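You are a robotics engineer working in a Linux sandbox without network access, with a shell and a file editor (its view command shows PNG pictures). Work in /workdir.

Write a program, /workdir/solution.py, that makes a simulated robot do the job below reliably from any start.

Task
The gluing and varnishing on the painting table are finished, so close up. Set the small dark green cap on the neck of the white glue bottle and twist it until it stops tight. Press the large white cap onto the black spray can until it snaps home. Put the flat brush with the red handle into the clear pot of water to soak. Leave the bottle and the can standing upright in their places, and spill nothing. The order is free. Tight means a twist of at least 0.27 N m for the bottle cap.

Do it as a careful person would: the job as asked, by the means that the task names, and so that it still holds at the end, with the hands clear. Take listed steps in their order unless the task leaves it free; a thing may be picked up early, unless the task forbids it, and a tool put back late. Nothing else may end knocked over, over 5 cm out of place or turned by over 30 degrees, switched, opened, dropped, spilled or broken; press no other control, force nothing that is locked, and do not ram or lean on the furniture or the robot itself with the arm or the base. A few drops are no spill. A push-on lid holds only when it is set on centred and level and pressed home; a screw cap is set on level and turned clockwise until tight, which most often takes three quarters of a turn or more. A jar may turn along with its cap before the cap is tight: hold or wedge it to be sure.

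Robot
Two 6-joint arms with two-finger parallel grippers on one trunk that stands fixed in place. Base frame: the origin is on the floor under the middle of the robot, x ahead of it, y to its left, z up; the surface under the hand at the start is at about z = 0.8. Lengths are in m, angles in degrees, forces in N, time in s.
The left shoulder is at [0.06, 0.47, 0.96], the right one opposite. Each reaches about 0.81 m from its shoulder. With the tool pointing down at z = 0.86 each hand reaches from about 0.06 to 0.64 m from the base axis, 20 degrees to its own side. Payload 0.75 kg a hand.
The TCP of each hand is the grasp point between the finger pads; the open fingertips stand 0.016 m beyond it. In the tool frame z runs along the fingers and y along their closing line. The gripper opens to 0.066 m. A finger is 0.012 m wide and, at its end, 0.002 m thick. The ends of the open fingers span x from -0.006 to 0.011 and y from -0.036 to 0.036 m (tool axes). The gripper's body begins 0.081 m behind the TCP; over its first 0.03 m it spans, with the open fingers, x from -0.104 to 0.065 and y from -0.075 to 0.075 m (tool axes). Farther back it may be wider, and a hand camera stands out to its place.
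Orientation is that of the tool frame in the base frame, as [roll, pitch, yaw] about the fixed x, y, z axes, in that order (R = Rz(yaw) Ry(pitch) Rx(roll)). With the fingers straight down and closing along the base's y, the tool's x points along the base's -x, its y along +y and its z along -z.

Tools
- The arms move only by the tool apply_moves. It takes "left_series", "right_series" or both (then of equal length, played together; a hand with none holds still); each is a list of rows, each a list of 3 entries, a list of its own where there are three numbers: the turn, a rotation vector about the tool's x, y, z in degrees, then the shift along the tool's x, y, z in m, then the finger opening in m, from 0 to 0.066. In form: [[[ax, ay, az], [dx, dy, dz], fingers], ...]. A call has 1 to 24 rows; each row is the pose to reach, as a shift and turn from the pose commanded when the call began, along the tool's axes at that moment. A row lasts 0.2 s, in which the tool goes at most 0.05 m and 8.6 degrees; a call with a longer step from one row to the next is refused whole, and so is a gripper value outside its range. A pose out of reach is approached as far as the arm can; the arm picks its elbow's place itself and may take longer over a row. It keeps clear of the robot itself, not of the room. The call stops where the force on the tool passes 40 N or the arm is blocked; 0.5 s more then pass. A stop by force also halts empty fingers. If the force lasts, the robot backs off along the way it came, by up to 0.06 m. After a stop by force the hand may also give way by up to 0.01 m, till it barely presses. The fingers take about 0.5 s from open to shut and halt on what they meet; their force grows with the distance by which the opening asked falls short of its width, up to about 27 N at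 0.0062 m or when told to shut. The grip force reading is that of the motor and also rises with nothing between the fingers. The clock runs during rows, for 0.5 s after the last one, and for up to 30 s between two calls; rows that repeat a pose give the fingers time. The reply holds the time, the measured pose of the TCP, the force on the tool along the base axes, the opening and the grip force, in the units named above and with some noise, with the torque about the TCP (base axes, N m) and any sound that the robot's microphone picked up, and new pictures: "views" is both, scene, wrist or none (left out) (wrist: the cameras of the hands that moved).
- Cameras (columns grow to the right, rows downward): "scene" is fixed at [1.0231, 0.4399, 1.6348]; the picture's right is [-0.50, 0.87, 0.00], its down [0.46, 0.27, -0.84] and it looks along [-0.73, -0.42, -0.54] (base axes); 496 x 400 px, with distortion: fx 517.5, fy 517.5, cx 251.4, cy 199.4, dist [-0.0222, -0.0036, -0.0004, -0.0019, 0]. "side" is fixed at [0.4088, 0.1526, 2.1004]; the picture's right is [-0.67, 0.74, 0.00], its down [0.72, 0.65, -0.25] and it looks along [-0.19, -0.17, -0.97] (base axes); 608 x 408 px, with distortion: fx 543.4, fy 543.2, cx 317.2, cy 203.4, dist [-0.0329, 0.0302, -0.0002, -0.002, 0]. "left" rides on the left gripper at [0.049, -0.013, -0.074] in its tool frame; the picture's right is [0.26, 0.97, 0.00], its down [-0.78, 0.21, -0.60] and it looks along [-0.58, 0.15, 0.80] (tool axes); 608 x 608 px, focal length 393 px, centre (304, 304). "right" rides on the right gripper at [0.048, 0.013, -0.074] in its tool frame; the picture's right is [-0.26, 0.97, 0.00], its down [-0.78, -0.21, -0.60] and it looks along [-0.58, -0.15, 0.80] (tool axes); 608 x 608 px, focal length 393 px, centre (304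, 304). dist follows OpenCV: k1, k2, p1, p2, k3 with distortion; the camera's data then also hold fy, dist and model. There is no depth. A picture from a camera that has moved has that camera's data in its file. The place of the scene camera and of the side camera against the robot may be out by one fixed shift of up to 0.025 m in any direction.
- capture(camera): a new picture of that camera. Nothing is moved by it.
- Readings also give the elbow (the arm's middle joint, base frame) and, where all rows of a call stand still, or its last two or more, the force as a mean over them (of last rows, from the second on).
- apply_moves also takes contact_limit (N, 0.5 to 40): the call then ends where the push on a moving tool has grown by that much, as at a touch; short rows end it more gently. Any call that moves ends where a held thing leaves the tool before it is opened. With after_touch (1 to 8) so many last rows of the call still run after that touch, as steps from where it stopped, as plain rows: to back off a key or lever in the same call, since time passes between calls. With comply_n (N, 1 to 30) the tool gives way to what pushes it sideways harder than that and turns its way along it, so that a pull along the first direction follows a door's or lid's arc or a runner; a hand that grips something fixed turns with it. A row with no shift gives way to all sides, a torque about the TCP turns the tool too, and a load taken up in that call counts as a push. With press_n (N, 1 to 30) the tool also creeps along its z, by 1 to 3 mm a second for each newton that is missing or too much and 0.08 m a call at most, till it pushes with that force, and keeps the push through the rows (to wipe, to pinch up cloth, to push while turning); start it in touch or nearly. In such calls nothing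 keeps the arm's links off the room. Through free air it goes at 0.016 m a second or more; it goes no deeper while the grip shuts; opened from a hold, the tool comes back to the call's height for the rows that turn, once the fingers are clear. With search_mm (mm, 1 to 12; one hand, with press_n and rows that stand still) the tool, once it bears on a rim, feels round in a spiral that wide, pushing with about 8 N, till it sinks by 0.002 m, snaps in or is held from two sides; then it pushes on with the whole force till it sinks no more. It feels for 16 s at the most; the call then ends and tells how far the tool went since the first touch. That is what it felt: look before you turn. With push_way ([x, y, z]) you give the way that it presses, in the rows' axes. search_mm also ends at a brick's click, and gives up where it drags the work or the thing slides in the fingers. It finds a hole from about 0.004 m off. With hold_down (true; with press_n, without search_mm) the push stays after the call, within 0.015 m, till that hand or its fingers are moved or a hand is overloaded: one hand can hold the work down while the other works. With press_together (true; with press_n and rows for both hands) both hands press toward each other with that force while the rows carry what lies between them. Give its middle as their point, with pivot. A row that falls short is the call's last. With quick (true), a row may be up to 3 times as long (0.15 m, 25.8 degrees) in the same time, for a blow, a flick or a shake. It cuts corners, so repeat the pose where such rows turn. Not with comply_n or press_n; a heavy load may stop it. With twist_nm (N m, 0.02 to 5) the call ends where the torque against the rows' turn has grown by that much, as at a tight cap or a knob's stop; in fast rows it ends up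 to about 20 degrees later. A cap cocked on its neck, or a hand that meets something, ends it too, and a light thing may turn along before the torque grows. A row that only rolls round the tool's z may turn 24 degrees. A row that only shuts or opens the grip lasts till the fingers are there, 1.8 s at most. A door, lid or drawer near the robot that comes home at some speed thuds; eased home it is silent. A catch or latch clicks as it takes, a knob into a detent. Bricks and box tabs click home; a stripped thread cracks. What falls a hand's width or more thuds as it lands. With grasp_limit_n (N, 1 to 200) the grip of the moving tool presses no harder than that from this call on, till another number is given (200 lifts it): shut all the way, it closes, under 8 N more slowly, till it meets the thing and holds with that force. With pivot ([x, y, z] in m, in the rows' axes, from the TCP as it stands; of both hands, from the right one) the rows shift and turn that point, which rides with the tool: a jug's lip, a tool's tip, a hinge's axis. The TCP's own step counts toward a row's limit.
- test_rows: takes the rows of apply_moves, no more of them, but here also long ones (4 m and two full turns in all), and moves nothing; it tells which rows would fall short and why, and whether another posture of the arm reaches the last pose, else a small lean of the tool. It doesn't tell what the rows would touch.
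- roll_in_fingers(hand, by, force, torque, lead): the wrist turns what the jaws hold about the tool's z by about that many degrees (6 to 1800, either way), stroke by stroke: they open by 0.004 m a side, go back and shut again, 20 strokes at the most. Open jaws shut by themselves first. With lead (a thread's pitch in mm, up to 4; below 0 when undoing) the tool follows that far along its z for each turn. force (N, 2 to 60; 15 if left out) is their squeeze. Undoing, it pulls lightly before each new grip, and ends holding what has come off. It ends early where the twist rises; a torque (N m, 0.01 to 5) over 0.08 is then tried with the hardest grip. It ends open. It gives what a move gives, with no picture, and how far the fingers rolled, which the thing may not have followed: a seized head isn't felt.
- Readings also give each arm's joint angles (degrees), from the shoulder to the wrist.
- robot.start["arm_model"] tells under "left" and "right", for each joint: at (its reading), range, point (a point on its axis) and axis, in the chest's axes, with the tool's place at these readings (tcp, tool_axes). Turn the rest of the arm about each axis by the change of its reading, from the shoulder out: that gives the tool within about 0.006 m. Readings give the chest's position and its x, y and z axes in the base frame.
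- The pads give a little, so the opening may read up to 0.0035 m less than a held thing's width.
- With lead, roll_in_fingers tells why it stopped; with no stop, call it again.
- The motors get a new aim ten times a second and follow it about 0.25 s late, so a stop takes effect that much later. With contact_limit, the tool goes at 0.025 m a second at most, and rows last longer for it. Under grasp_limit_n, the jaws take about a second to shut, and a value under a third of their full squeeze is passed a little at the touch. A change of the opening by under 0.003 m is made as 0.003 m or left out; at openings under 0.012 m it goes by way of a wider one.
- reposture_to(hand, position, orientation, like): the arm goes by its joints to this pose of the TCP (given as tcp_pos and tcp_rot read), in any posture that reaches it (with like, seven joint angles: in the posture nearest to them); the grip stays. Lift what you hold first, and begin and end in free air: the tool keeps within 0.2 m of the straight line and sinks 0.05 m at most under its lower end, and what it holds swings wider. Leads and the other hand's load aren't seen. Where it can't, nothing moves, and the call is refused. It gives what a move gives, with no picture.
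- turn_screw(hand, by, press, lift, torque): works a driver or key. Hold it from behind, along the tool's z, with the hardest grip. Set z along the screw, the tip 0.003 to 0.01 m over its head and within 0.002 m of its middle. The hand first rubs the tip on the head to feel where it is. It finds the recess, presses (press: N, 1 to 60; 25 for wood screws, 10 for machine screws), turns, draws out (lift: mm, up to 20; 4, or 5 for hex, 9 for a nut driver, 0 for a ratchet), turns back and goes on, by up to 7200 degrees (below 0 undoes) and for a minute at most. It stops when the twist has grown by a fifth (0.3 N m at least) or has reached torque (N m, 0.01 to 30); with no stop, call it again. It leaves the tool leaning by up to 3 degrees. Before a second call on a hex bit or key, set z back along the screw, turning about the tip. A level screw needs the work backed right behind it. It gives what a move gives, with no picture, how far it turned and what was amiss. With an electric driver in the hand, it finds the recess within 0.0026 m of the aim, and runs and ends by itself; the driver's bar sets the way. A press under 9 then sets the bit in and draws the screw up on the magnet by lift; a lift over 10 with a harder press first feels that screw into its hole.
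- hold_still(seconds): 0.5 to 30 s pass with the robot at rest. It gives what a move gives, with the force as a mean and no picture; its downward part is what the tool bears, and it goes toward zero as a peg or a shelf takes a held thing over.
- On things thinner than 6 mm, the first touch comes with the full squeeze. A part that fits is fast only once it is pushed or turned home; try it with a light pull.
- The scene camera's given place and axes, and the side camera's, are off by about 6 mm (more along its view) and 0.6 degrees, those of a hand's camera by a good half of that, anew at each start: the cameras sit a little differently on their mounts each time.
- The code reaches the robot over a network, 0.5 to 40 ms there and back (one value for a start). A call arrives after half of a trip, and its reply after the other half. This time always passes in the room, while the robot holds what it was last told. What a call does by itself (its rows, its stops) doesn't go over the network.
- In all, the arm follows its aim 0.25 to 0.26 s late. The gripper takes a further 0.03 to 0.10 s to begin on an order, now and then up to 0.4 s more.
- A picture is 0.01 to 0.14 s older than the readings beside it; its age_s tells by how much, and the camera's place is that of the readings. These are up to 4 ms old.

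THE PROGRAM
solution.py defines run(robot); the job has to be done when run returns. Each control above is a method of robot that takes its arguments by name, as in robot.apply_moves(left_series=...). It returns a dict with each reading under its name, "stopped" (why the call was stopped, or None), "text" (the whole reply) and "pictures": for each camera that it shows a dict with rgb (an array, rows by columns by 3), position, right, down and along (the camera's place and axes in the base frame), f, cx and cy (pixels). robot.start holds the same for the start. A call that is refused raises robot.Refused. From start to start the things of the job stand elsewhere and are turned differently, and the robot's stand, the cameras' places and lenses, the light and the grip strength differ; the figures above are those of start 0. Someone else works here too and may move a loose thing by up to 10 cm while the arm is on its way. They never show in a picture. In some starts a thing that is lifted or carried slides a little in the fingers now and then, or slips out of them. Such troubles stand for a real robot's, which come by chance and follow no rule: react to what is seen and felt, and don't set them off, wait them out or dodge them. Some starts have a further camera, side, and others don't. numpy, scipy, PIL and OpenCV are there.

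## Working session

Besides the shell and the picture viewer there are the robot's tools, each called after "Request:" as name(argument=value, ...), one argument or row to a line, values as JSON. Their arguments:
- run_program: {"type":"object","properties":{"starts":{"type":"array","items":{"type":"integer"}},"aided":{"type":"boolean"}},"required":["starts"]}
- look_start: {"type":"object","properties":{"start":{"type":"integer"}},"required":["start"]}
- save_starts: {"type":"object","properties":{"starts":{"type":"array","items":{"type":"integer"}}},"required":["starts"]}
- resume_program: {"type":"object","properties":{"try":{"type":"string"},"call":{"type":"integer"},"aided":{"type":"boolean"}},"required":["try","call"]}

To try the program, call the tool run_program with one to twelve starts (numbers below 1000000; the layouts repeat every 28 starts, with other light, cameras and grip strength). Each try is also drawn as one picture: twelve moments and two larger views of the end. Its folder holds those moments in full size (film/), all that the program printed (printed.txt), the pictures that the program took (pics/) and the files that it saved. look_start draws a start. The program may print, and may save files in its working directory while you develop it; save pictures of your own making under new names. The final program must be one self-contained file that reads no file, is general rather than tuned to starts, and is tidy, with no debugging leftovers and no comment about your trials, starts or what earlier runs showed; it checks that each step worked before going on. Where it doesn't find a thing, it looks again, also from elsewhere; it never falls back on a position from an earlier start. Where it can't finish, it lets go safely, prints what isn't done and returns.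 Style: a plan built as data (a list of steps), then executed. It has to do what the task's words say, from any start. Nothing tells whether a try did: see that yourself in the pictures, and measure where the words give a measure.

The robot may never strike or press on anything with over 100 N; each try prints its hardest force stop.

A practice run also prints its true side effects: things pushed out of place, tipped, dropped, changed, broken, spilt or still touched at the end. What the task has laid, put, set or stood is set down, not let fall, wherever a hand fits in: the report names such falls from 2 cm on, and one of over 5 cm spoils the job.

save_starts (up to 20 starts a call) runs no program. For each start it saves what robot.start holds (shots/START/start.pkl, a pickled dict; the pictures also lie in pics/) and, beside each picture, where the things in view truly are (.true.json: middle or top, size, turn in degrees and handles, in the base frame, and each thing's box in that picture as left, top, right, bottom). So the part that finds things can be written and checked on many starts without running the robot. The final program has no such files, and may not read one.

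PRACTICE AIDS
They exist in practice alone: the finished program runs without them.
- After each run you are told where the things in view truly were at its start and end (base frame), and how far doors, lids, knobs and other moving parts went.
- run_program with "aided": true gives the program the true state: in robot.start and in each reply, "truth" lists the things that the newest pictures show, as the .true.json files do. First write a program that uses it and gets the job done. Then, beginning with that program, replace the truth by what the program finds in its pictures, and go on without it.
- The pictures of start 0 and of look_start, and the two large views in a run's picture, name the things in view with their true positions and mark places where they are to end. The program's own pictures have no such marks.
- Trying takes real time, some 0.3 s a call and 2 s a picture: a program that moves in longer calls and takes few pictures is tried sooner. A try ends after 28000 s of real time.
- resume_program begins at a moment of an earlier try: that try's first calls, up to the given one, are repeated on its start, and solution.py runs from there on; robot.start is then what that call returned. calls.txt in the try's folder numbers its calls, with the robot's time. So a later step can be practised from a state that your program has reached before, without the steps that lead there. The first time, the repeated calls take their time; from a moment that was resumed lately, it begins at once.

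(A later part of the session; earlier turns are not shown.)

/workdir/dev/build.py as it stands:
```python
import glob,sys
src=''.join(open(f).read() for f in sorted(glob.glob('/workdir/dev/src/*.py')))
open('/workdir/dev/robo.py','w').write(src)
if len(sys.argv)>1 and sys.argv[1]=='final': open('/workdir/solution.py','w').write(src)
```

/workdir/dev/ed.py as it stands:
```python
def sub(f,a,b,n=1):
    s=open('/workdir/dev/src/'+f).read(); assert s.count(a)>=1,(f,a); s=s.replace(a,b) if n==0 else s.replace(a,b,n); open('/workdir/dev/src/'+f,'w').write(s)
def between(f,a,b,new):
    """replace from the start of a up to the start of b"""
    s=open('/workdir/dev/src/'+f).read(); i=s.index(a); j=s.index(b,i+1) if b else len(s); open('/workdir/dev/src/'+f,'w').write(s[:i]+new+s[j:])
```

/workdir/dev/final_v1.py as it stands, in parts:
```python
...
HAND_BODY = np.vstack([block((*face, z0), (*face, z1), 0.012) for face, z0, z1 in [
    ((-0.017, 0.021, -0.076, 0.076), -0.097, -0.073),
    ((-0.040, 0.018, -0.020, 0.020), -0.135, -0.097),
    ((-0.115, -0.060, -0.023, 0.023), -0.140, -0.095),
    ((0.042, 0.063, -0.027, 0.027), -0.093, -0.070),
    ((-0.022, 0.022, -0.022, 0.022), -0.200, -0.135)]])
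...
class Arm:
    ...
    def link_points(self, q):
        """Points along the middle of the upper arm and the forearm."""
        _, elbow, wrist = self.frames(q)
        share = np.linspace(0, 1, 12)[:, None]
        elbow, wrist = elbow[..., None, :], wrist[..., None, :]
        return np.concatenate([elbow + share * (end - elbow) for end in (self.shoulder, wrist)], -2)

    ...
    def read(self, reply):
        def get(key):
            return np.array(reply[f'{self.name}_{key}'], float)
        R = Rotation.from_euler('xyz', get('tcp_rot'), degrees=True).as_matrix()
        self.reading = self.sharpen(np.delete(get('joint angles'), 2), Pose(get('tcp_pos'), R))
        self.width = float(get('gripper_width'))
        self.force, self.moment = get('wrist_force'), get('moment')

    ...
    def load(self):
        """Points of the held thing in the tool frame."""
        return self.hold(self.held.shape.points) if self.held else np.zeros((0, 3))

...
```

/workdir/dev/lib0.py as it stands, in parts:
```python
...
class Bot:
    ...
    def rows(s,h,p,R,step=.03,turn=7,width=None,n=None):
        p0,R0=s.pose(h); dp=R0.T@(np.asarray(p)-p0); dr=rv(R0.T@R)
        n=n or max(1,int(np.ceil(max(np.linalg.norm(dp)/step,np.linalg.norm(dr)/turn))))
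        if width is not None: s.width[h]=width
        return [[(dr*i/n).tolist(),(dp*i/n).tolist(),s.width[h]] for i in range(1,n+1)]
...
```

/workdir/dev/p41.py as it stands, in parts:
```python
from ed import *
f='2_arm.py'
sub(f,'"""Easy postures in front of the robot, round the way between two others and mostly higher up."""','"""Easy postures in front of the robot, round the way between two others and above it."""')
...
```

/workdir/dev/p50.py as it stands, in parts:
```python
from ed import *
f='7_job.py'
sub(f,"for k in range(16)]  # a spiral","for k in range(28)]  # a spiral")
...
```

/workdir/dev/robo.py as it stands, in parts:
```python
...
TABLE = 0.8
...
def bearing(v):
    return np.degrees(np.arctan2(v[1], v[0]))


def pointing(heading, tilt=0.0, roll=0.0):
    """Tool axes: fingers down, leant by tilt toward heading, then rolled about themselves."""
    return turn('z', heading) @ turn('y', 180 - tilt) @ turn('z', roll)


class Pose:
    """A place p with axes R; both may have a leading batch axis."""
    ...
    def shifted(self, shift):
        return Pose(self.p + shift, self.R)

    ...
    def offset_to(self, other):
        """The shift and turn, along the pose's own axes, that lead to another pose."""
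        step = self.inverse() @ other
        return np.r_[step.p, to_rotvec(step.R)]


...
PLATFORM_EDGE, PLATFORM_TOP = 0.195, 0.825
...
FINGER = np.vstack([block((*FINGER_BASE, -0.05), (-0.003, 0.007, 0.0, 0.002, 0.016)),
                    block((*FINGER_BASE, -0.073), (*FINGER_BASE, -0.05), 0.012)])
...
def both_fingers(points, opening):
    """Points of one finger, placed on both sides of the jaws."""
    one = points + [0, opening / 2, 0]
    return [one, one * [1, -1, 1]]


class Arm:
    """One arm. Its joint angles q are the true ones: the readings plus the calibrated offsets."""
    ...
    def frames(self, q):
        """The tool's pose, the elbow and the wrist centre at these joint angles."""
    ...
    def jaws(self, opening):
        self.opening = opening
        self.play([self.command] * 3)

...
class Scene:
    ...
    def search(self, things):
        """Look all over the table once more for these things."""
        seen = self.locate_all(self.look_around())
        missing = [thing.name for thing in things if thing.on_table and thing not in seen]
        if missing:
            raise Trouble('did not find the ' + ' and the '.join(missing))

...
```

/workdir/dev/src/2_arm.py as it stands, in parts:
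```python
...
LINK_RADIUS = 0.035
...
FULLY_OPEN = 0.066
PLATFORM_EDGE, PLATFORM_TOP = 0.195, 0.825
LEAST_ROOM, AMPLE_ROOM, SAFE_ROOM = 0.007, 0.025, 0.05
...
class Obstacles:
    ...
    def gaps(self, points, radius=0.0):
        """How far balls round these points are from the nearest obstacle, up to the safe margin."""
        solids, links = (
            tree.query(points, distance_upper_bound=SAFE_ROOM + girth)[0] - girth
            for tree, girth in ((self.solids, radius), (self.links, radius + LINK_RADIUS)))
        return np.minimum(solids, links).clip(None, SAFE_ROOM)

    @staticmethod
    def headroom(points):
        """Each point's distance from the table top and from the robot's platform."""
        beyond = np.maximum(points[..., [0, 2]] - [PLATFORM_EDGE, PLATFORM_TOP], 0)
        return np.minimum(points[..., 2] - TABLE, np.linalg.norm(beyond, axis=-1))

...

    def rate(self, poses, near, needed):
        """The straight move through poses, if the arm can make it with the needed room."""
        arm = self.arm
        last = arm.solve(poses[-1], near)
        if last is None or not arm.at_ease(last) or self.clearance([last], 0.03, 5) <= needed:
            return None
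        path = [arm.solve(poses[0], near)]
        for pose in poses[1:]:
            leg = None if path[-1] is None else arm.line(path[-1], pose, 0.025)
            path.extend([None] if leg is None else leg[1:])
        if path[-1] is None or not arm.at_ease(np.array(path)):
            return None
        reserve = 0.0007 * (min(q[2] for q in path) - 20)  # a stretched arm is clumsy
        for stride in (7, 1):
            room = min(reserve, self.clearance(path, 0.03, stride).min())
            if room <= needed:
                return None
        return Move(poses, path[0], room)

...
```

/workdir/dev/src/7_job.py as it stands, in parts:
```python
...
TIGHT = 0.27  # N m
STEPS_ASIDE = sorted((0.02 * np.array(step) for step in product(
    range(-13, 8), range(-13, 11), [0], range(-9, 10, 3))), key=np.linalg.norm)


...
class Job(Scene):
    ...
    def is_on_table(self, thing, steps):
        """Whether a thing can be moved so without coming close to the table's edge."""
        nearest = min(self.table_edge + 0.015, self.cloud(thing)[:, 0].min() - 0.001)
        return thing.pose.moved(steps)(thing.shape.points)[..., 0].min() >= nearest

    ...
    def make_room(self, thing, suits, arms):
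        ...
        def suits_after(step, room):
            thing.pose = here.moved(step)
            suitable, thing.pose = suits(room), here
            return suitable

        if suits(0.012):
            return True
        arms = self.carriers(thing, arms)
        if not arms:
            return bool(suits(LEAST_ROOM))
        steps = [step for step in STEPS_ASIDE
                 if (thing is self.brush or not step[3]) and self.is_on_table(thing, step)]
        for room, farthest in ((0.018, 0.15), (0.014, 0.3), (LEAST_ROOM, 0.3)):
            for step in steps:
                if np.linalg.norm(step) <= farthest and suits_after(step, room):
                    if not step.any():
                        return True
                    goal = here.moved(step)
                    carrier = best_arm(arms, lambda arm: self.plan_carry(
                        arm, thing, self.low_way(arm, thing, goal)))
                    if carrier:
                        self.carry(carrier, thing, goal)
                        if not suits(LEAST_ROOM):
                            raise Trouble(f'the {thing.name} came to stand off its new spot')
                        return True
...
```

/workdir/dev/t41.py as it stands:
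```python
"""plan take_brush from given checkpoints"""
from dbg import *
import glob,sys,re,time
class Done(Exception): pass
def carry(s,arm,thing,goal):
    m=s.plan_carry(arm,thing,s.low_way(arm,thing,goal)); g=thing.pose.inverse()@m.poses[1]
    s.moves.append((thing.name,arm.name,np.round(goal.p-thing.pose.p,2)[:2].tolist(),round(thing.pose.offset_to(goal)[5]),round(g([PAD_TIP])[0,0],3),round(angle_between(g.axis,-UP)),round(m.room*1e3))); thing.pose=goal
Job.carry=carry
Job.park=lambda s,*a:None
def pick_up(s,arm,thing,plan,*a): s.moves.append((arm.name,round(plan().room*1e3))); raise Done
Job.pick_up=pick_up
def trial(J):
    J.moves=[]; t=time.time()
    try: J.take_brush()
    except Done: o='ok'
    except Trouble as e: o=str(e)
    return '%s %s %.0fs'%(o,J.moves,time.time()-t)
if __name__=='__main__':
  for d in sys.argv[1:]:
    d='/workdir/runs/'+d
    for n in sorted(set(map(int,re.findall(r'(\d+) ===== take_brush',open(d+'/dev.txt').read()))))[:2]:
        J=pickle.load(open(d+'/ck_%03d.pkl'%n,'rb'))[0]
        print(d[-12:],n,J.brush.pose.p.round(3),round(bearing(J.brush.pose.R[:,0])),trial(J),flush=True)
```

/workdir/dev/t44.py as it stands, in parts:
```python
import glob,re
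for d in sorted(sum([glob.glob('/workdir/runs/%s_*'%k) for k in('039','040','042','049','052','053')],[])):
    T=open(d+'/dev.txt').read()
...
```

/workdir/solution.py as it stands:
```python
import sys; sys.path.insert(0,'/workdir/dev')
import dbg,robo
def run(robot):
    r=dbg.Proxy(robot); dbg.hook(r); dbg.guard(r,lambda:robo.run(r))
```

```bash
cd /workdir; cp dev/final_v1.py solution.py; grep -E "=====|brush|jaws|!!!!!|>>" runs/058_start190/dev.txt | sed -n 1,110p | cut -c1-170
```

```text
  0 ===== survey 0.0
 33 LOCATE brush 16 True sup 0.59 p [0.2456, 0.0334, 0.7999] moved None err [1.6, 2.4]
 33 ===== take_can_cap 65.9
 45 jaws right 0.0 -> 0.0644 at [0.3181, -0.2541, 0.8434]
 47 ===== press_can_cap 112.1
 60    >> apply_moves ['heard: snap']
 62 jaws right 0.066 -> 0.066 at [0.2858, -0.1685, 1.026]
 66 ===== park 140.8
 67 ===== lay_brush_flat 145.6
 67 ===== take_brush 145.6
 68 jaws left 0.048 -> 0.048 at [0.2736, 0.3631, 1.1601]
 71 locate brush 1 True sup 0.65 p [0.2463, 0.0333, 0.801] moved [0.7, -0.1, 1.0] err [2.3, 2.3]
 74 locate brush 1 True sup 0.69 p [0.2457, 0.034, 0.8021] moved [-0.6, 0.7, 1.2] err [1.7, 3.0]
 79 jaws left 0.0 -> 0.0238 at [0.2336, 0.0885, 0.8191]
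 82 hold brush sup 0.75 p [-50.2, 0.8, 30.9] change [-0.8, 0.3, -0.2] [-0.3, -0.7, -0.4] w 0.0238 truth ([0.245, 0.032, 0.817], 102.0, 0)
 84 hold brush sup 0.72 p [-50.3, 0.8, 30.9] change [-0.0, 0.0, 0.0] [-0.2, 0.0, 0.0] w 0.0238 truth ([0.243, 0.031, 0.819], 101.0, 0)
 87 hold brush sup 0.7 p [-50.2, 0.8, 30.7] change [0.1, -0.0, -0.2] [-0.2, 0.0, 0.1] w 0.0238 truth ([0.244, 0.037, 0.817], 93.0, 1)
 89 hold brush sup 0.7 p [-50.2, 0.8, 30.9] change [-0.1, 0.0, 0.2] [-0.2, 0.0, 0.0] w 0.0238 truth ([0.247, 0.047, 0.817], 76.0, 1)
 91 hold brush sup 0.62 p [-50.5, 0.9, 31.2] change [-0.2, 0.1, 0.3] [-0.0, -0.0, -0.1] w 0.0238 truth ([0.246, 0.052, 0.817], 67.0, 1)
 92 hold brush sup 0.65 p [-50.5, 0.9, 31.2] change [-0.0, -0.0, -0.0] [0.0, -0.0, -0.0] w 0.0238 truth ([0.246, 0.052, 0.817], 67.0, 1)
 97 jaws left 0.048 -> 0.0464 at [0.2634, 0.1066, 0.819]
100 locate brush 1 True sup 0.66 p [0.2462, 0.0553, 0.8025] moved [0.6, 1.8, 0.4] err [0.2, 4.3]
102 locate brush 1 True sup 0.69 p [0.2458, 0.0551, 0.8022] moved [-0.4, -0.1, -0.3] err [-0.2, 4.1]
105 locate brush 1 True sup 0.85 p [0.2462, 0.0565, 0.804] moved [0.4, 1.4, 1.7] err [0.2, 5.5]
112    >> apply_moves ["left hand out of reach, approached as far as the arm can: row 2 (row 2: the arm would meet the robot's body; short by 0.007 m and 1.0 degrees)"]
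113    >> apply_moves ["left hand out of reach, approached as far as the arm can: row 2 (row 2: the arm would meet the robot's body; short by 0.006 m and 1.0 degrees)"]
114    >> apply_moves ["left hand out of reach, approached as far as the arm can: row 1 (row 1: the arm would meet the robot's body; short by 0.003 m and 4.0 degrees)"]
115    >> apply_moves ["left hand out of reach, approached as far as the arm can: row 1 (row 1: the arm would meet the robot's body; short by 0.002 m and 4.0 degrees)"]
116    >> apply_moves ["left hand out of reach, approached as far as the arm can: row 1 (row 1: the arm would meet the robot's body; short by 0.002 m and 4.0 degrees)"]
117    >> apply_moves ["left hand out of reach, approached as far as the arm can: row 1 (row 1: the arm would meet the robot's body; short by 0.002 m and 4.0 degrees)"]
118 jaws left 0.0 -> 0.0 at [0.2275, 0.0087, 0.8263]
118 !!!!! Trouble('the jaws missed the brush')
118 ===== make_safe 205.9
119 jaws left 0.048 -> 0.0476 at [0.2291, 0.0085, 0.8266]
158 LOCATE brush 14 True sup 0.7 p [0.2266, 0.0615, 0.8013] moved [-19.5, 5.0, -2.7] err [0.6, 1.5]
158 ===== park 286.2
158 ===== lay_brush_flat 286.2
158 ===== take_brush 286.2
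161 locate brush 1 True sup 0.64 p [0.2259, 0.0632, 0.8008] moved [-0.7, 1.7, -0.5] err [-0.1, 3.2]
162    >> apply_moves ["left hand out of reach, approached as far as the arm can: row 8 (row 8: the arm would meet the robot's body; short by 0.008 m and 0.0 degrees)"]
163    >> apply_moves ["left hand out of reach, approached as far as the arm can: row 1 (row 1: the arm would meet the robot's body; short by 0.008 m and 0.0 degrees)"]
164    >> apply_moves ["left hand out of reach, approached as far as the arm can: row 1 (row 1: the arm would meet the robot's body; short by 0.008 m and 0.0 degrees)"]
165    >> apply_moves ["left hand out of reach, approached as far as the arm can: row 1 (row 1: the arm would meet the robot's body; short by 0.008 m and 3.0 degrees)"]
166    >> apply_moves ["left hand out of reach, approached as far as the arm can: row 1 (row 1: the arm would meet the robot's body; short by 0.006 m and 2.0 degrees)"]
167    >> apply_moves ["left hand out of reach, approached as far as the arm can: row 1 (row 1: the arm would meet the robot's body; short by 0.007 m and 2.0 degrees)"]
168    >> apply_moves ["left hand out of reach, approached as far as the arm can: row 1 (row 1: the arm would meet the robot's body; short by 0.006 m and 2.0 degrees)"]
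169 locate brush 1 True sup 0.72 p [0.2258, 0.0636, 0.8016] moved [-0.1, 0.4, 0.8] err [-0.2, 3.6]
170    >> apply_moves ["left hand out of reach, approached as far as the arm can: row 1 (row 1: the arm would meet the robot's body; short by 0.003 m and 0.0 degrees)"]
171    >> apply_moves ["left hand out of reach, approached as far as the arm can: row 1 (row 1: the arm would meet the robot's body; short by 0.004 m and 0.0 degrees)"]
172    >> apply_moves ["left hand out of reach, approached as far as the arm can: row 1 (row 1: the arm would meet the robot's body; short by 0.004 m and 0.0 degrees)"]
173    >> apply_moves ["left hand out of reach, approached as far as the arm can: row 1 (row 1: the arm would meet the robot's body; short by 0.008 m and 3.0 degrees)"]
174    >> apply_moves ["left hand out of reach, approached as far as the arm can: row 1 (row 1: the arm would meet the robot's body; short by 0.006 m and 2.0 degrees)"]
175    >> apply_moves ["left hand out of reach, approached as far as the arm can: row 1 (row 1: the arm would meet the robot's body; short by 0.006 m and 2.0 degrees)"]
176    >> apply_moves ["left hand out of reach, approached as far as the arm can: row 1 (row 1: the arm would meet the robot's body; short by 0.006 m and 2.0 degrees)"]
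177    >> apply_moves ["left hand out of reach, approached as far as the arm can: row 2 (row 2: the arm would meet the robot's body; short by 0.006 m and 0.0 degrees)"]
178    >> apply_moves ["left hand out of reach, approached as far as the arm can: row 2 (row 2: the arm would meet the robot's body; short by 0.006 m and 0.0 degrees)"]
179    >> apply_moves ["left hand out of reach, approached as far as the arm can: row 2 (row 2: the arm would meet the robot's body; short by 0.005 m and 0.0 degrees)"]
180    >> apply_moves ["left hand out of reach, approached as far as the arm can: row 1 (row 1: the arm would meet the robot's body; short by 0.008 m and 3.0 degrees)"]
181    >> apply_moves ["left hand out of reach, approached as far as the arm can: row 1 (row 1: the arm would meet the robot's body; short by 0.007 m and 3.0 degrees)"]
182    >> apply_moves ["left hand out of reach, approached as far as the arm can: row 1 (row 1: the arm would meet the robot's body; short by 0.008 m and 3.0 degrees)"]
183    >> apply_moves ["left hand out of reach, approached as far as the arm can: row 1 (row 1: the arm would meet the robot's body; short by 0.008 m and 3.0 degrees)"]
184 jaws left 0.0 -> 0.0 at [0.2093, 0.0288, 0.8489]
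184 !!!!! Trouble('the jaws missed the brush')
184 ===== make_safe 327.2
185 jaws left 0.048 -> 0.048 at [0.2095, 0.0285, 0.8484]
226 LOCATE brush 14 True sup 0.69 p [0.227, 0.0625, 0.8004] moved [1.2, -1.1, -1.2] err [1.0, 2.5]
226 ===== park 409.9
226 ===== lay_brush_flat 409.9
226 ===== take_brush 409.9
229 locate brush 1 True sup 0.61 p [0.2263, 0.0632, 0.8] moved [-0.7, 0.7, -0.4] err [0.3, 3.2]
230    >> apply_moves ["left hand out of reach, approached as far as the arm can: row 7 (row 7: the arm would meet the robot's body; short by 0.007 m and 0.0 degrees)"]
231    >> apply_moves ["left hand out of reach, approached as far as the arm can: row 1 (row 1: the arm would meet the robot's body; short by 0.007 m and 0.0 degrees)"]
232    >> apply_moves ["left hand out of reach, approached as far as the arm can: row 1 (row 1: the arm would meet the robot's body; short by 0.006 m and 0.0 degrees)"]
233    >> apply_moves ["left hand out of reach, approached as far as the arm can: row 1 (row 1: the arm would meet the robot's body; short by 0.01 m and 3.0 degrees)"]
234    >> apply_moves ["left hand out of reach, approached as far as the arm can: row 1 (row 1: the arm would meet the robot's body; short by 0.007 m and 2.0 degrees)"]
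235    >> apply_moves ["left hand out of reach, approached as far as the arm can: row 1 (row 1: the arm would meet the robot's body; short by 0.008 m and 3.0 degrees)"]
236    >> apply_moves ["left hand out of reach, approached as far as the arm can: row 1 (row 1: the arm would meet the robot's body; short by 0.008 m and 3.0 degrees)"]
237 locate brush 1 True sup 0.63 p [0.2259, 0.0639, 0.8015] moved [-0.4, 0.7, 1.5] err [-0.1, 3.9]
238    >> apply_moves ["left hand out of reach, approached as far as the arm can: row 2 (row 2: the arm would meet the robot's body; short by 0.007 m and 1.0 degrees)"]
239    >> apply_moves ["left hand out of reach, approached as far as the arm can: row 2 (row 2: the arm would meet the robot's body; short by 0.008 m and 0.0 degrees)"]
240    >> apply_moves ["left hand out of reach, approached as far as the arm can: row 2 (row 2: the arm would meet the robot's body; short by 0.007 m and 0.0 degrees)"]
241    >> apply_moves ["left hand out of reach, approached as far as the arm can: row 1 (row 1: the arm would meet the robot's body; short by 0.009 m and 3.0 degrees)"]
242    >> apply_moves ["left hand out of reach, approached as far as the arm can: row 1 (row 1: the arm would meet the robot's body; short by 0.008 m and 3.0 degrees)"]
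243    >> apply_moves ["left hand out of reach, approached as far as the arm can: row 1 (row 1: the arm would meet the robot's body; short by 0.007 m and 3.0 degrees)"]
244    >> apply_moves ["left hand out of reach, approached as far as the arm can: row 1 (row 1: the arm would meet the robot's body; short by 0.008 m and 3.0 degrees)"]
245    >> apply_moves ["left hand out of reach, approached as far as the arm can: row 2 (row 2: the arm would meet the robot's body; short by 0.005 m and 0.0 degrees)"]
246    >> apply_moves ["left hand out of reach, approached as far as the arm can: row 2 (row 2: the arm would meet the robot's body; short by 0.004 m and 0.0 degrees)"]
247    >> apply_moves ["left hand out of reach, approached as far as the arm can: row 2 (row 2: the arm would meet the robot's body; short by 0.005 m and 0.0 degrees)"]
248    >> apply_moves ["left hand out of reach, approached as far as the arm can: row 1 (row 1: the arm would meet the robot's body; short by 0.009 m and 3.0 degrees)"]
249    >> apply_moves ["left hand out of reach, approached as far as the arm can: row 1 (row 1: the arm would meet the robot's body; short by 0.008 m and 3.0 degrees)"]
250    >> apply_moves ["left hand out of reach, approached as far as the arm can: row 1 (row 1: the arm would meet the robot's body; short by 0.009 m and 3.0 degrees)"]
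251    >> apply_moves ["left hand out of reach, approached as far as the arm can: row 1 (row 1: the arm would meet the robot's body; short by 0.009 m and 3.0 degrees)"]
252 jaws left 0.0 -> 0.0 at [0.2068, 0.0353, 0.8489]
252 !!!!! Trouble('the jaws missed the brush')
252 ===== make_safe 449.0
253 jaws left 0.048 -> 0.0476 at [0.2072, 0.0352, 0.8485]
290 LOCATE brush 14 True sup 0.66 p [0.2263, 0.0619, 0.8002] moved [0.4, -2.1, -1.3] err [0.3, 1.9]
290 ===== park 525.0
290 ===== lay_brush_flat 525.0
290 ===== take_brush 525.0
293 locate brush 1 True sup 0.6 p [0.2264, 0.0631, 0.7991] moved [0.1, 1.2, -1.1] err [0.4, 3.1]
294    >> apply_moves ["left hand out of reach, approached as far as the arm can: row 7 (row 7: the arm would meet the robot's body; short by 0.006 m and 0.0 degrees)"]
295    >> apply_moves ["left hand out of reach, approached as far as the arm can: row 1 (row 1: the arm would meet the robot's body; short by 0.006 m and 0.0 degrees)"]
296    >> apply_moves ["left hand out of reach, approached as far as the arm can: row 1 (row 1: the arm would meet the robot's body; short by 0.007 m and 0.0 degrees)"]
297    >> apply_moves ["left hand out of reach, approached as far as the arm can: row 1 (row 1: the arm would meet the robot's body; short by 0.01 m and 3.0 degrees)"]
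298    >> apply_moves ["left hand out of reach, approached as far as the arm can: row 1 (row 1: the arm would meet the robot's body; short by 0.007 m and 2.0 degrees)"]
299    >> apply_moves ["left hand out of reach, approached as far as the arm can: row 1 (row 1: the arm would meet the robot's body; short by 0.009 m and 3.0 degrees)"]
300    >> apply_moves ["left hand out of reach, approached as far as the arm can: row 1 (row 1: the arm would meet the robot's body; short by 0.009 m and 3.0 degrees)"]
301 locate brush 1 True sup 0.67 p [0.2259, 0.0639, 0.8014] moved [-0.5, 0.8, 2.3] err [-0.1, 3.9]
302    >> apply_moves ["left hand out of reach, approached as far as the arm can: row 1 (row 1: the arm would meet the robot's body; short by 0.003 m and 0.0 degrees)"]
```

View /workdir/runs/058_start190/film.png

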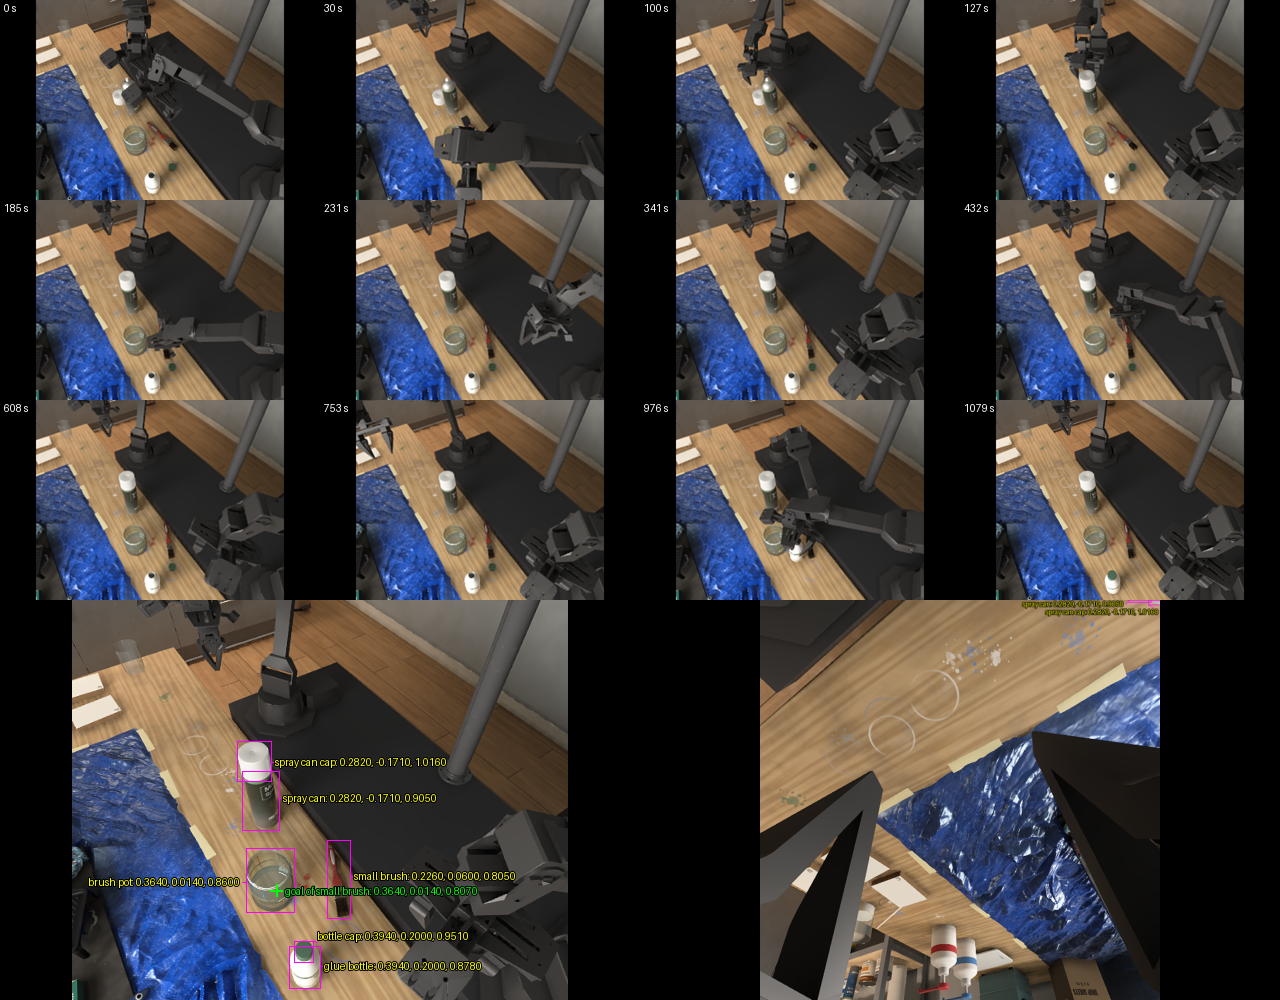

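```bash
cd /workdir/dev; cat > e8.py <<'E'
import sys; sys.path.insert(0,'/workdir/dev')
from robo import *
def run(robot):
    a=Arm(robot,'left')
    def blocked(pose,opening):
        base=a.frames(a.command)[0]; rows=[]
        for p in (pose.shifted([.04,0,.1]),pose.shifted([.04,0,0]),pose):
            six=base.offset_to(p); rows.append([six[3:].tolist(),six[:3].tolist(),opening])
        t=robot.test_rows(left_series=rows)['text']
        return 'body' in t,t
    first=True
    for op in (.048,.036):
      a.jaws(op)
      for y,z,head,tilt,roll in [(.05,.816,90,0,0),(.05,.816,-90,0,0),(.05,.816,65,0,0),(.05,.816,-90,30,0),(.05,.816,-110,30,0),(.05,.816,-70,30,0),(.05,.826,-90,0,0),(.05,.846,-90,0,0),(.05,.806,-90,0,0),(.05,.816,0,0,0),(.2,.816,-90,0,0),(-.05,.816,-90,30,0)]:
        lo,hi=.18,.26; R=pointing(head,tilt,roll)
        for k in range(7):
            m=(lo+hi)/2; b,t=blocked(Pose([m,y,z],R),op)
            if first: print(t); first=False
            if b: lo=m
            else: hi=m
        pose=Pose([hi,y,z],R); P=pose(np.vstack(both_fingers(FINGER,op)))
        beyond=P[:,[0,2]]-[PLATFORM_EDGE,PLATFORM_TOP]
        d=np.linalg.norm(beyond.clip(0),axis=1)+beyond.max(1).clip(None,0)
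        print(op,y,z,head,tilt,'x %.4f'%hi,'dist %.1f'%(d.min()*1e3),P[d.argmin()].round(3))
E
cp e8.py ../solution.py
```

```text
(no output)
```

Request:
run_program(
  starts=[190],
  aided=true,
)

```text
start 190: the program ran to its end; ended at 3 s after 170 calls; force stops 0; side effects: none; picture: runs/059_start190/film.png
truly, at the start (base frame, m): glue bottle middle [0.395, 0.199, 0.878], turned -148.0 degrees; spray can middle [0.282, -0.17, 0.905], turned -90.0 degrees; small brush middle [0.244, 0.031, 0.805], turned 101.0 degrees; brush pot middle [0.364, 0.014, 0.86], turned -13.0 degrees; spray nozzle middle [0.282, -0.17, 1.022], slid to -0.0 (shut 0.0, open 0.003); bottle cap middle [0.29, 0.18, 0.809], turned -90.0 degrees; spray can cap middle [0.31, -0.26, 0.827], turned -90.0 degrees
truly, at the end (base frame, m): glue bottle middle [0.395, 0.199, 0.878], turned -148.0 degrees; spray can middle [0.282, -0.17, 0.905], turned -90.0 degrees; small brush middle [0.244, 0.031, 0.805], turned 101.0 degrees; brush pot middle [0.364, 0.014, 0.86], turned -13.0 degrees; spray nozzle middle [0.282, -0.17, 1.022], slid to -0.0 (shut 0.0, open 0.003); bottle cap middle [0.29, 0.18, 0.809], turned -90.0 degrees; spray can cap middle [0.31, -0.26, 0.827], turned -90.0 degrees
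truly, parts that move: spray nozzle slides from 0 (shut) to 3 (open) mm: -0 at the start, -0 to -0 on the way, -0 at the end
every row is in reach
0.048 0.05 0.816 90 0 x 0.2100 dist -14.7 [0.18  0.055 0.808]
0.048 0.05 0.816 -90 0 x 0.2100 dist -14.7 [0.18  0.045 0.808]
0.048 0.05 0.816 65 0 x 0.2125 dist -13.2 [0.182 0.055 0.808]
0.048 0.05 0.816 -90 30 x 0.2150 dist -13.5 [0.182 0.059 0.811]
0.048 0.05 0.816 -110 30 x 0.2063 dist -17.1 [0.178 0.059 0.808]
0.048 0.05 0.816 -70 30 x 0.2206 dist -9.1 [0.186 0.047 0.811]
0.048 0.05 0.826 -90 0 x 0.2056 dist -15.0 [0.18  0.047 0.81 ]
0.048 0.05 0.846 -90 0 x 0.1806 dist 5.0 [0.157 0.047 0.83 ]
0.048 0.05 0.806 -90 0 x 0.2144 dist -14.1 [0.181 0.042 0.807]
0.048 0.05 0.816 0 0 x 0.1875 dist -16.3 [0.179 0.074 0.808]
0.048 0.2 0.816 -90 0 x 0.2125 dist -12.2 [0.183 0.195 0.808]
0.048 -0.05 0.816 -90 30 x 0.2138 dist -13.8 [ 0.18  -0.041  0.811]
0.036 0.05 0.816 90 0 x 0.2038 dist -15.0 [0.18  0.055 0.808]
0.036 0.05 0.816 -90 0 x 0.2038 dist -15.0 [0.18  0.045 0.808]
0.036 0.05 0.816 65 0 x 0.2069 dist -13.3 [0.182 0.052 0.808]
0.036 0.05 0.816 -90 30 x 0.2094 dist -13.1 [0.182 0.059 0.811]
0.036 0.05 0.816 -110 30 x 0.2006 dist -17.1 [0.178 0.057 0.808]
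0.036 0.05 0.816 -70 30 x 0.2150 dist -9.0 [0.186 0.049 0.811]
0.036 0.05 0.826 -90 0 x 0.1994 dist -15.0 [0.18  0.047 0.81 ]
0.036 0.05 0.846 -90 0 x 0.1806 dist 5.0 [0.163 0.047 0.83 ]
0.036 0.05 0.806 -90 0 x 0.2094 dist -13.1 [0.182 0.042 0.807]
0.036 0.05 0.816 0 0 x 0.1875 dist -16.3 [0.179 0.068 0.808]
0.036 0.2 0.816 -90 0 x 0.2056 dist -13.1 [0.182 0.195 0.808]
0.036 -0.05 0.816 -90 30 x 0.2075 dist -13.8 [ 0.18  -0.041  0.811]
```

```bash
cd /workdir/dev; cp final_v1.py ../solution.py; grep -E "^ *(10[0-9]|11[0-8]|16[0-9]|184) reach" ../runs/058_start190/dev.txt | cut -c1-200; cat > t46.py <<'E'
from dbg import *
import sys,glob
for d in sys.argv[1:]:
  L=pickle.load(open(d+'/log.pkl','rb')); cks=sorted(glob.glob(d+'/ck_*.pkl')); J=pickle.load(open(cks[2],'rb'))[0]
  print(d,[np.round(a.offsets,1) for a in J.arms]); k=0
  for i,l in enumerate(L):
    t=l.get('text','')
    if "robot's body" in t:
        a=J.left if 'left hand out' in t else J.right; a.read(l); k+=1
        if k>14: continue
        T=a.frames(a.reading)[0]; o=[]
        for n,P in (('body',T(HAND_BODY)),('fing',T(np.vstack(both_fingers(FINGER,a.width)))),('link',a.link_points(a.reading))):
            b=P[:,[0,2]]-[.18,.82]; dd=np.linalg.norm(b.clip(0),axis=1)+b.max(1).clip(None,0); o.append((n,round(dd.min()*1e3),P[dd.argmin()].round(3).tolist()))
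        print(i,'read',T.p.round(3),'true',a.pose.p.round(3),np.round(a.reading),o)
E
python t46.py ../runs/058_start190; grep -l "robot's body" ../runs/0[345]*/dev.txt
```

```text
104 reach left [0.2261, 0.0078, 0.8422] calls 2 err [-0.3, 0.3, 0.6] [0.1, 0.3, 0.1] q [75.0, 47.0, 61.0, -12.0, 88.0, -35.0]
110 reach left [0.2263, 0.0092, 0.8439] calls 5 err [0.1, 0.1, -2.8] [-0.0, -0.9, 0.0] q [75.0, 45.0, 63.0, -12.0, 87.0, -36.0]
117 reach left [0.2263, 0.0092, 0.8189] calls 7 err [1.9, 0.8, -5.1] [-0.4, -0.5, 0.0] q [75.0, 47.0, 64.0, -12.0, 84.0, -35.0]
168 reach left [0.2052, 0.0163, 0.8408] calls 7 err [16.0, -1.2, -3.5] [-0.3, 0.6, 0.3] q [77.0, 41.0, 72.0, -13.0, 85.0, -35.0]
../runs/058_start190 [array([ 0.5,  0.3, -0.3, -4.6,  1.6, -2.1]), array([ 2.5,  0.7, -1.1, -5.5, -0.9, -0.2])]
112 read [0.218 0.002 0.823] true [0.227 0.008 0.825] [ 74.  47.  64.  -8.  83. -33.] [('body', 64, [0.185, -0.131, 0.884]), ('fing', 4, [0.184, 0.006, 0.822]), ('link', 140, [0.06, 0.47, 0.96])]
113 read [0.217 0.002 0.823] true [0.227 0.009 0.825] [ 74.  47.  64.  -8.  83. -33.] [('body', 64, [0.185, -0.131, 0.883]), ('fing', 4, [0.183, 0.006, 0.822]), ('link', 140, [0.06, 0.47, 0.96])]
114 read [0.217 0.002 0.823] true [0.227 0.009 0.825] [ 74.  47.  64.  -8.  83. -33.] [('body', 63, [0.185, -0.131, 0.883]), ('fing', 4, [0.183, 0.006, 0.822]), ('link', 140, [0.06, 0.47, 0.96])]
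115 read [0.217 0.002 0.823] true [0.227 0.009 0.825] [ 74.  47.  64.  -8.  83. -33.] [('body', 63, [0.185, -0.131, 0.883]), ('fing', 4, [0.183, 0.006, 0.822]), ('link', 140, [0.06, 0.47, 0.96])]
116 read [0.217 0.002 0.822] true [0.227 0.009 0.824] [ 74.  47.  64.  -8.  83. -33.] [('body', 63, [0.185, -0.131, 0.883]), ('fing', 4, [0.183, 0.006, 0.822]), ('link', 140, [0.06, 0.47, 0.96])]
117 read [0.217 0.002 0.822] true [0.227 0.009 0.824] [ 74.  47.  64.  -8.  83. -33.] [('body', 63, [0.185, -0.131, 0.883]), ('fing', 4, [0.183, 0.006, 0.822]), ('link', 140, [0.06, 0.47, 0.96])]
162 read [0.199 0.024 0.847] true [0.21  0.03  0.849] [ 76.  40.  72.  -8.  83. -32.] [('body', 84, [0.175, -0.113, 0.904]), ('fing', 11, [0.177, 0.034, 0.831]), ('link', 140, [0.06, 0.47, 0.96])]
163 read [0.199 0.024 0.847] true [0.21  0.03  0.849] [ 76.  40.  72.  -8.  83. -32.] [('body', 84, [0.175, -0.114, 0.904]), ('fing', 11, [0.177, 0.034, 0.831]), ('link', 140, [0.06, 0.47, 0.96])]
164 read [0.199 0.024 0.847] true [0.21  0.03  0.849] [ 76.  40.  72.  -8.  83. -32.] [('body', 84, [0.175, -0.114, 0.904]), ('fing', 11, [0.177, 0.034, 0.831]), ('link', 140, [0.06, 0.47, 0.96])]
165 read [0.199 0.024 0.847] true [0.21  0.03  0.849] [ 76.  40.  72.  -8.  83. -32.] [('body', 84, [0.175, -0.114, 0.904]), ('fing', 11, [0.177, 0.034, 0.831]), ('link', 140, [0.06, 0.47, 0.96])]
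166 read [0.199 0.024 0.847] true [0.21  0.03  0.849] [ 76.  40.  72.  -8.  83. -32.] [('body', 84, [0.175, -0.114, 0.904]), ('fing', 11, [0.177, 0.034, 0.831]), ('link', 140, [0.06, 0.47, 0.96])]
167 read [0.2   0.024 0.847] true [0.21  0.03  0.849] [ 76.  40.  72.  -8.  83. -32.] [('body', 84, [0.175, -0.114, 0.904]), ('fing', 12, [0.177, 0.034, 0.832]), ('link', 140, [0.06, 0.47, 0.96])]
168 read [0.199 0.023 0.847] true [0.21  0.029 0.849] [ 76.  40.  72.  -8.  83. -32.] [('body', 84, [0.175, -0.114, 0.904]), ('fing', 12, [0.177, 0.034, 0.832]), ('link', 140, [0.06, 0.47, 0.96])]
170 read [0.199 0.023 0.847] true [0.21  0.029 0.849] [ 76.  40.  72.  -8.  83. -32.] [('body', 84, [0.175, -0.114, 0.904]), ('fing', 12, [0.177, 0.033, 0.832]), ('link', 140, [0.06, 0.47, 0.96])]
../runs/033_start47/dev.txt
../runs/033_start61/dev.txt
../runs/033_start64/dev.txt
../runs/033_start67/dev.txt
../runs/058_start190/dev.txt
```

```bash
cd /workdir/dev; export OMP_NUM_THREADS=1; python - <<'E'
from ed import *
sub('2_arm.py',"PLATFORM_EDGE, PLATFORM_TOP = 0.195, 0.825","PLATFORM_EDGE, PLATFORM_TOP = 0.185, 0.828")
between('2_arm.py',"    def headroom(points):","    def rate(self",'''    def headroom(points, dip=0.0):
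        """Each point's distance from the robot's platform, or from the table lowered by dip."""
        beyond = np.maximum(points[..., [0, 2]] - [PLATFORM_EDGE, PLATFORM_TOP], 0)
        return np.minimum(points[..., 2] - TABLE + dip, np.linalg.norm(beyond, axis=-1))

    def clearance(self, path, dip=0.0, stride=1):
        """The room that arm, hand and load have at each posture of a path.

        The fingers and the load may come closer to the table by dip. The robot keeps them off its
        platform by its own readings, so they need room there as it reads them, too.
        """
        tool, links = self.arm.frames(path)[0], self.arm.link_points(path)
        body, ends = tool(HAND_BODY[::stride]), tool(self.ends[::stride])
        as_read = self.arm.frames(path - self.arm.offsets)[0](self.ends[::stride])
        return np.min([room.min(1) for room in (
            self.gaps(body), self.gaps(ends), self.gaps(links, LINK_RADIUS), self.headroom(body),
            self.headroom(ends, dip), self.headroom(as_read, SAFE_ROOM),
            self.headroom(links) - LINK_RADIUS)], axis=0)

''')
sub('7_job.py',"""        steps = [step for step in STEPS_ASIDE
                 if (thing is self.brush or not step[3]) and self.is_on_table(thing, step)]
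        for room, farthest in ((0.018, 0.15), (0.014, 0.3), (LEAST_ROOM, 0.3)):
            for step in steps:
                if np.linalg.norm(step) <= farthest and suits_after(step, room):
""","""        steps = [step for step in STEPS_ASIDE
                 if (thing is self.brush or not step[3]) and self.is_on_table(thing, step)]
        short_shifts = [step for step in steps if not step[3] and np.linalg.norm(step) <= 0.15]
        for room, choice in ((0.018, short_shifts), (0.014, steps), (LEAST_ROOM, steps)):
            for step in choice:
                if suits_after(step, room):
""")
sub('7_job.py',"""STEPS_ASIDE = sorted((0.02 * np.array(step) for step in product(
    range(-13, 8), range(-13, 11), [0], range(-9, 10, 3))), key=np.linalg.norm)
""","""STEPS_ASIDE = 0.02 * np.array([*product(range(-13, 8), range(-13, 11), [0], range(-9, 10, 3))])
STEPS_ASIDE = sorted(STEPS_ASIDE[np.linalg.norm(STEPS_ASIDE, axis=1) <= 0.3], key=np.linalg.norm)
""")
E
python build.py; cat > t47.py <<'E'
"""plan take_brush at its first call in many runs"""
from t41 import *
runs=sorted(sum([glob.glob('/workdir/runs/%s_*'%k) for k in('049','052','053','058')],[]),key=lambda d:int(d.split('start')[1])%28)
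for d in runs[int(sys.argv[1])::2]:
    n=int(re.search(r'(\d+) ===== take_brush',open(d+'/dev.txt').read())[1])
    J=pickle.load(open(d+'/ck_%03d.pkl'%n,'rb'))[0]
    print(int(d.split('start')[1])%28,d[-12:],J.brush.pose.p[:2].round(3),round(bearing(J.brush.pose.R[:,0])),trial(J).replace('np.float64',''),flush=True)
E
(timeout 500 python t47.py 0 > a0.txt 2>&1 & timeout 500 python t47.py 1 > a1.txt 2>&1; wait); sort -n a0.txt a1.txt; timeout 100 python t41.py 058_start190 053_start189 052_start181 049_start157
```

```text
0 049_start168 [ 0.272 -0.051] -90 ok [('left', 29)] 1s
0 058_start196 [ 0.273 -0.052] -90 ok [('left', 29)] 1s
1 052_start169 [ 0.319 -0.006] 90 ok [('right', 19)] 1s
1 058_start197 [ 0.318 -0.006] 90 ok [('right', 19)] 1s
2 052_start170 [0.315 0.044] 71 ok [('right', 30)] 1s
2 058_start198 [0.315 0.043] 71 ok [('right', 29)] 1s
3 052_start171 [ 0.315 -0.144] 99 ok [('right', 26)] 1s
3 058_start199 [ 0.316 -0.144] 99 ok [('right', 24)] 1s
4 052_start172 [ 0.292 -0.03 ] -66 ok [('right', 26)] 1s
5 052_start173 [0.364 0.06 ] 180 ok [('brush', 'left', [0.04, 0.04], 0, (0.055), 0, 29), ('left', 18)] 2s
6 052_start174 [ 0.242 -0.032] -75 ok [('brush', 'left', [0.02, 0.0], 0, (-0.02), 15, 8), ('left', 21)] 3s
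7 052_start175 [ 0.362 -0.002] 11 ok [('right', 29)] 1s
8 052_start176 [ 0.322 -0.092] -110 ok [('right', 19)] 1s
9 052_start177 [ 0.335 -0.091] -83 ok [('right', 24)] 1s
11 052_start179 [ 0.277 -0.111] 72 ok [('right', 26)] 1s
11 058_start207 [ 0.276 -0.11 ] 72 ok [('right', 25)] 1s
12 052_start180 [ 0.295 -0.024] 65 ok [('right', 30)] 1s
12 058_start208 [ 0.293 -0.024] 65 ok [('right', 30)] 1s
13 052_start181 [ 0.377 -0.038] 96 ok [('right', 29)] 1s
13 053_start153 [ 0.375 -0.038] 95 ok [('right', 29)] 1s
13 053_start181 [ 0.377 -0.038] 96 ok [('right', 28)] 1s
14 053_start182 [ 0.272 -0.06 ] 85 ok [('brush', 'right', [-0.02, 0.0], 0, (-0.02), 15, 10), ('right', 22)] 2s
15 053_start183 [ 0.238 -0.076] -87 ok [('brush', 'left', [0.02, 0.02], 0, (-0.065), 15, 7), ('left', 19)] 2s
16 053_start184 [0.294 0.113] 95 ok [('left', 30)] 0s
17 049_start157 [ 0.253 -0.148] -69 ok [('brush', 'left', [0.02, 0.0], 0, (0.015), 30, 17), ('right', 25)] 2s
17 053_start157 [ 0.252 -0.148] -69 ok [('brush', 'left', [0.02, 0.0], 0, (0.015), 30, 17), ('right', 25)] 2s
17 053_start185 [ 0.253 -0.148] -69 ok [('brush', 'left', [0.02, 0.0], 0, (0.015), 30, 17), ('right', 25)] 2s
18 049_start158 [ 0.35  -0.025] 94 ok [('brush', 'right', [-0.02, -0.02], 0, (0.055), 15, 29), ('right', 15)] 2s
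18 053_start186 [ 0.349 -0.024] 94 ok [('brush', 'right', [-0.02, -0.02], 0, (0.055), 15, 29), ('right', 15)] 1s
19 049_start159 [ 0.312 -0.062] -99 ok [('right', 30)] 1s
19 053_start187 [ 0.314 -0.062] -98 ok [('right', 24)] 1s
20 049_start160 [ 0.31  -0.119] 53 ok [('right', 29)] 1s
20 053_start188 [ 0.31  -0.119] 53 ok [('right', 30)] 1s
21 049_start161 [0.266 0.024] -102 ok [('left', 27)] 1s
21 053_start189 [0.269 0.026] -102 ok [('left', 27)] 1s
22 049_start162 [0.246 0.034] 102 ok [('brush', 'left', [0.0, 0.14], 0, (0.035), 15, 7), ('right', 19)] 4s
22 058_start190 [0.246 0.033] 102 ok [('brush', 'left', [0.0, 0.14], 0, (0.035), 15, 8), ('right', 20)] 3s
23 049_start163 [ 0.289 -0.072] 119 ok [('right', 12)] 1s
23 058_start191 [ 0.29  -0.072] 119 ok [('right', 12)] 1s
24 049_start164 [0.276 0.167] 96 ok [('left', 31)] 1s
24 058_start192 [0.277 0.168] 96 ok [('left', 30)] 1s
25 049_start165 [0.32  0.048] -53 ok [('left', 30)] 1s
25 058_start193 [0.319 0.047] -53 ok [('left', 31)] 1s
26 049_start166 [0.26  0.134] -82 ok [('left', 21)] 1s
26 053_start138 [0.263 0.135] -82 ok [('left', 21)] 1s
26 058_start194 [0.261 0.136] -82 ok [('left', 21)] 1s
27 049_start167 [ 0.268 -0.048] 100 ok [('right', 28)] 1s
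27 058_start195 [ 0.27  -0.048] 100 ok [('right', 28)] 1s
058_start190 67 [0.246 0.033 0.8  ] 102 ok [('brush', 'left', [0.0, 0.14], 0, np.float64(0.035), 15, 8), ('right', 20)] 4s
058_start190 158 [0.227 0.062 0.801] 66 ok [('brush', 'left', [0.04, 0.0], 0, np.float64(0.035), 30, 21), ('right', 15)] 4s
053_start189 70 [0.269 0.026 0.799] -102 ok [('left', 27)] 1s
053_start189 126 [0.312 0.052 0.8  ] -127 ok [('brush', 'left', [-0.02, 0.0], 34, np.float64(0.015), 15, 20), ('left', 20)] 4s
052_start181 76 [ 0.377 -0.038  0.8  ] 96 ok [('right', 29)] 1s
052_start181 136 [0.477 0.077 0.803] -139 ok [('bottle', 'left', [-0.04, 0.06], 0, np.float64(0.0), 12, 32), ('left', 14)] 3s
049_start157 63 [ 0.253 -0.148  0.8  ] -69 ok [('brush', 'left', [0.02, 0.0], 0, np.float64(0.015), 30, 17), ('right', 25)] 2s
049_start157 135 [0.441 0.149 0.805] 89 ok [('bottle', 'left', [-0.02, -0.02], 0, np.float64(0.0), 0, 42), ('brush', 'left', [0.04, 0.0], 0, np.float64(0.055), 30, 28), ('left', 19)] 10s
```

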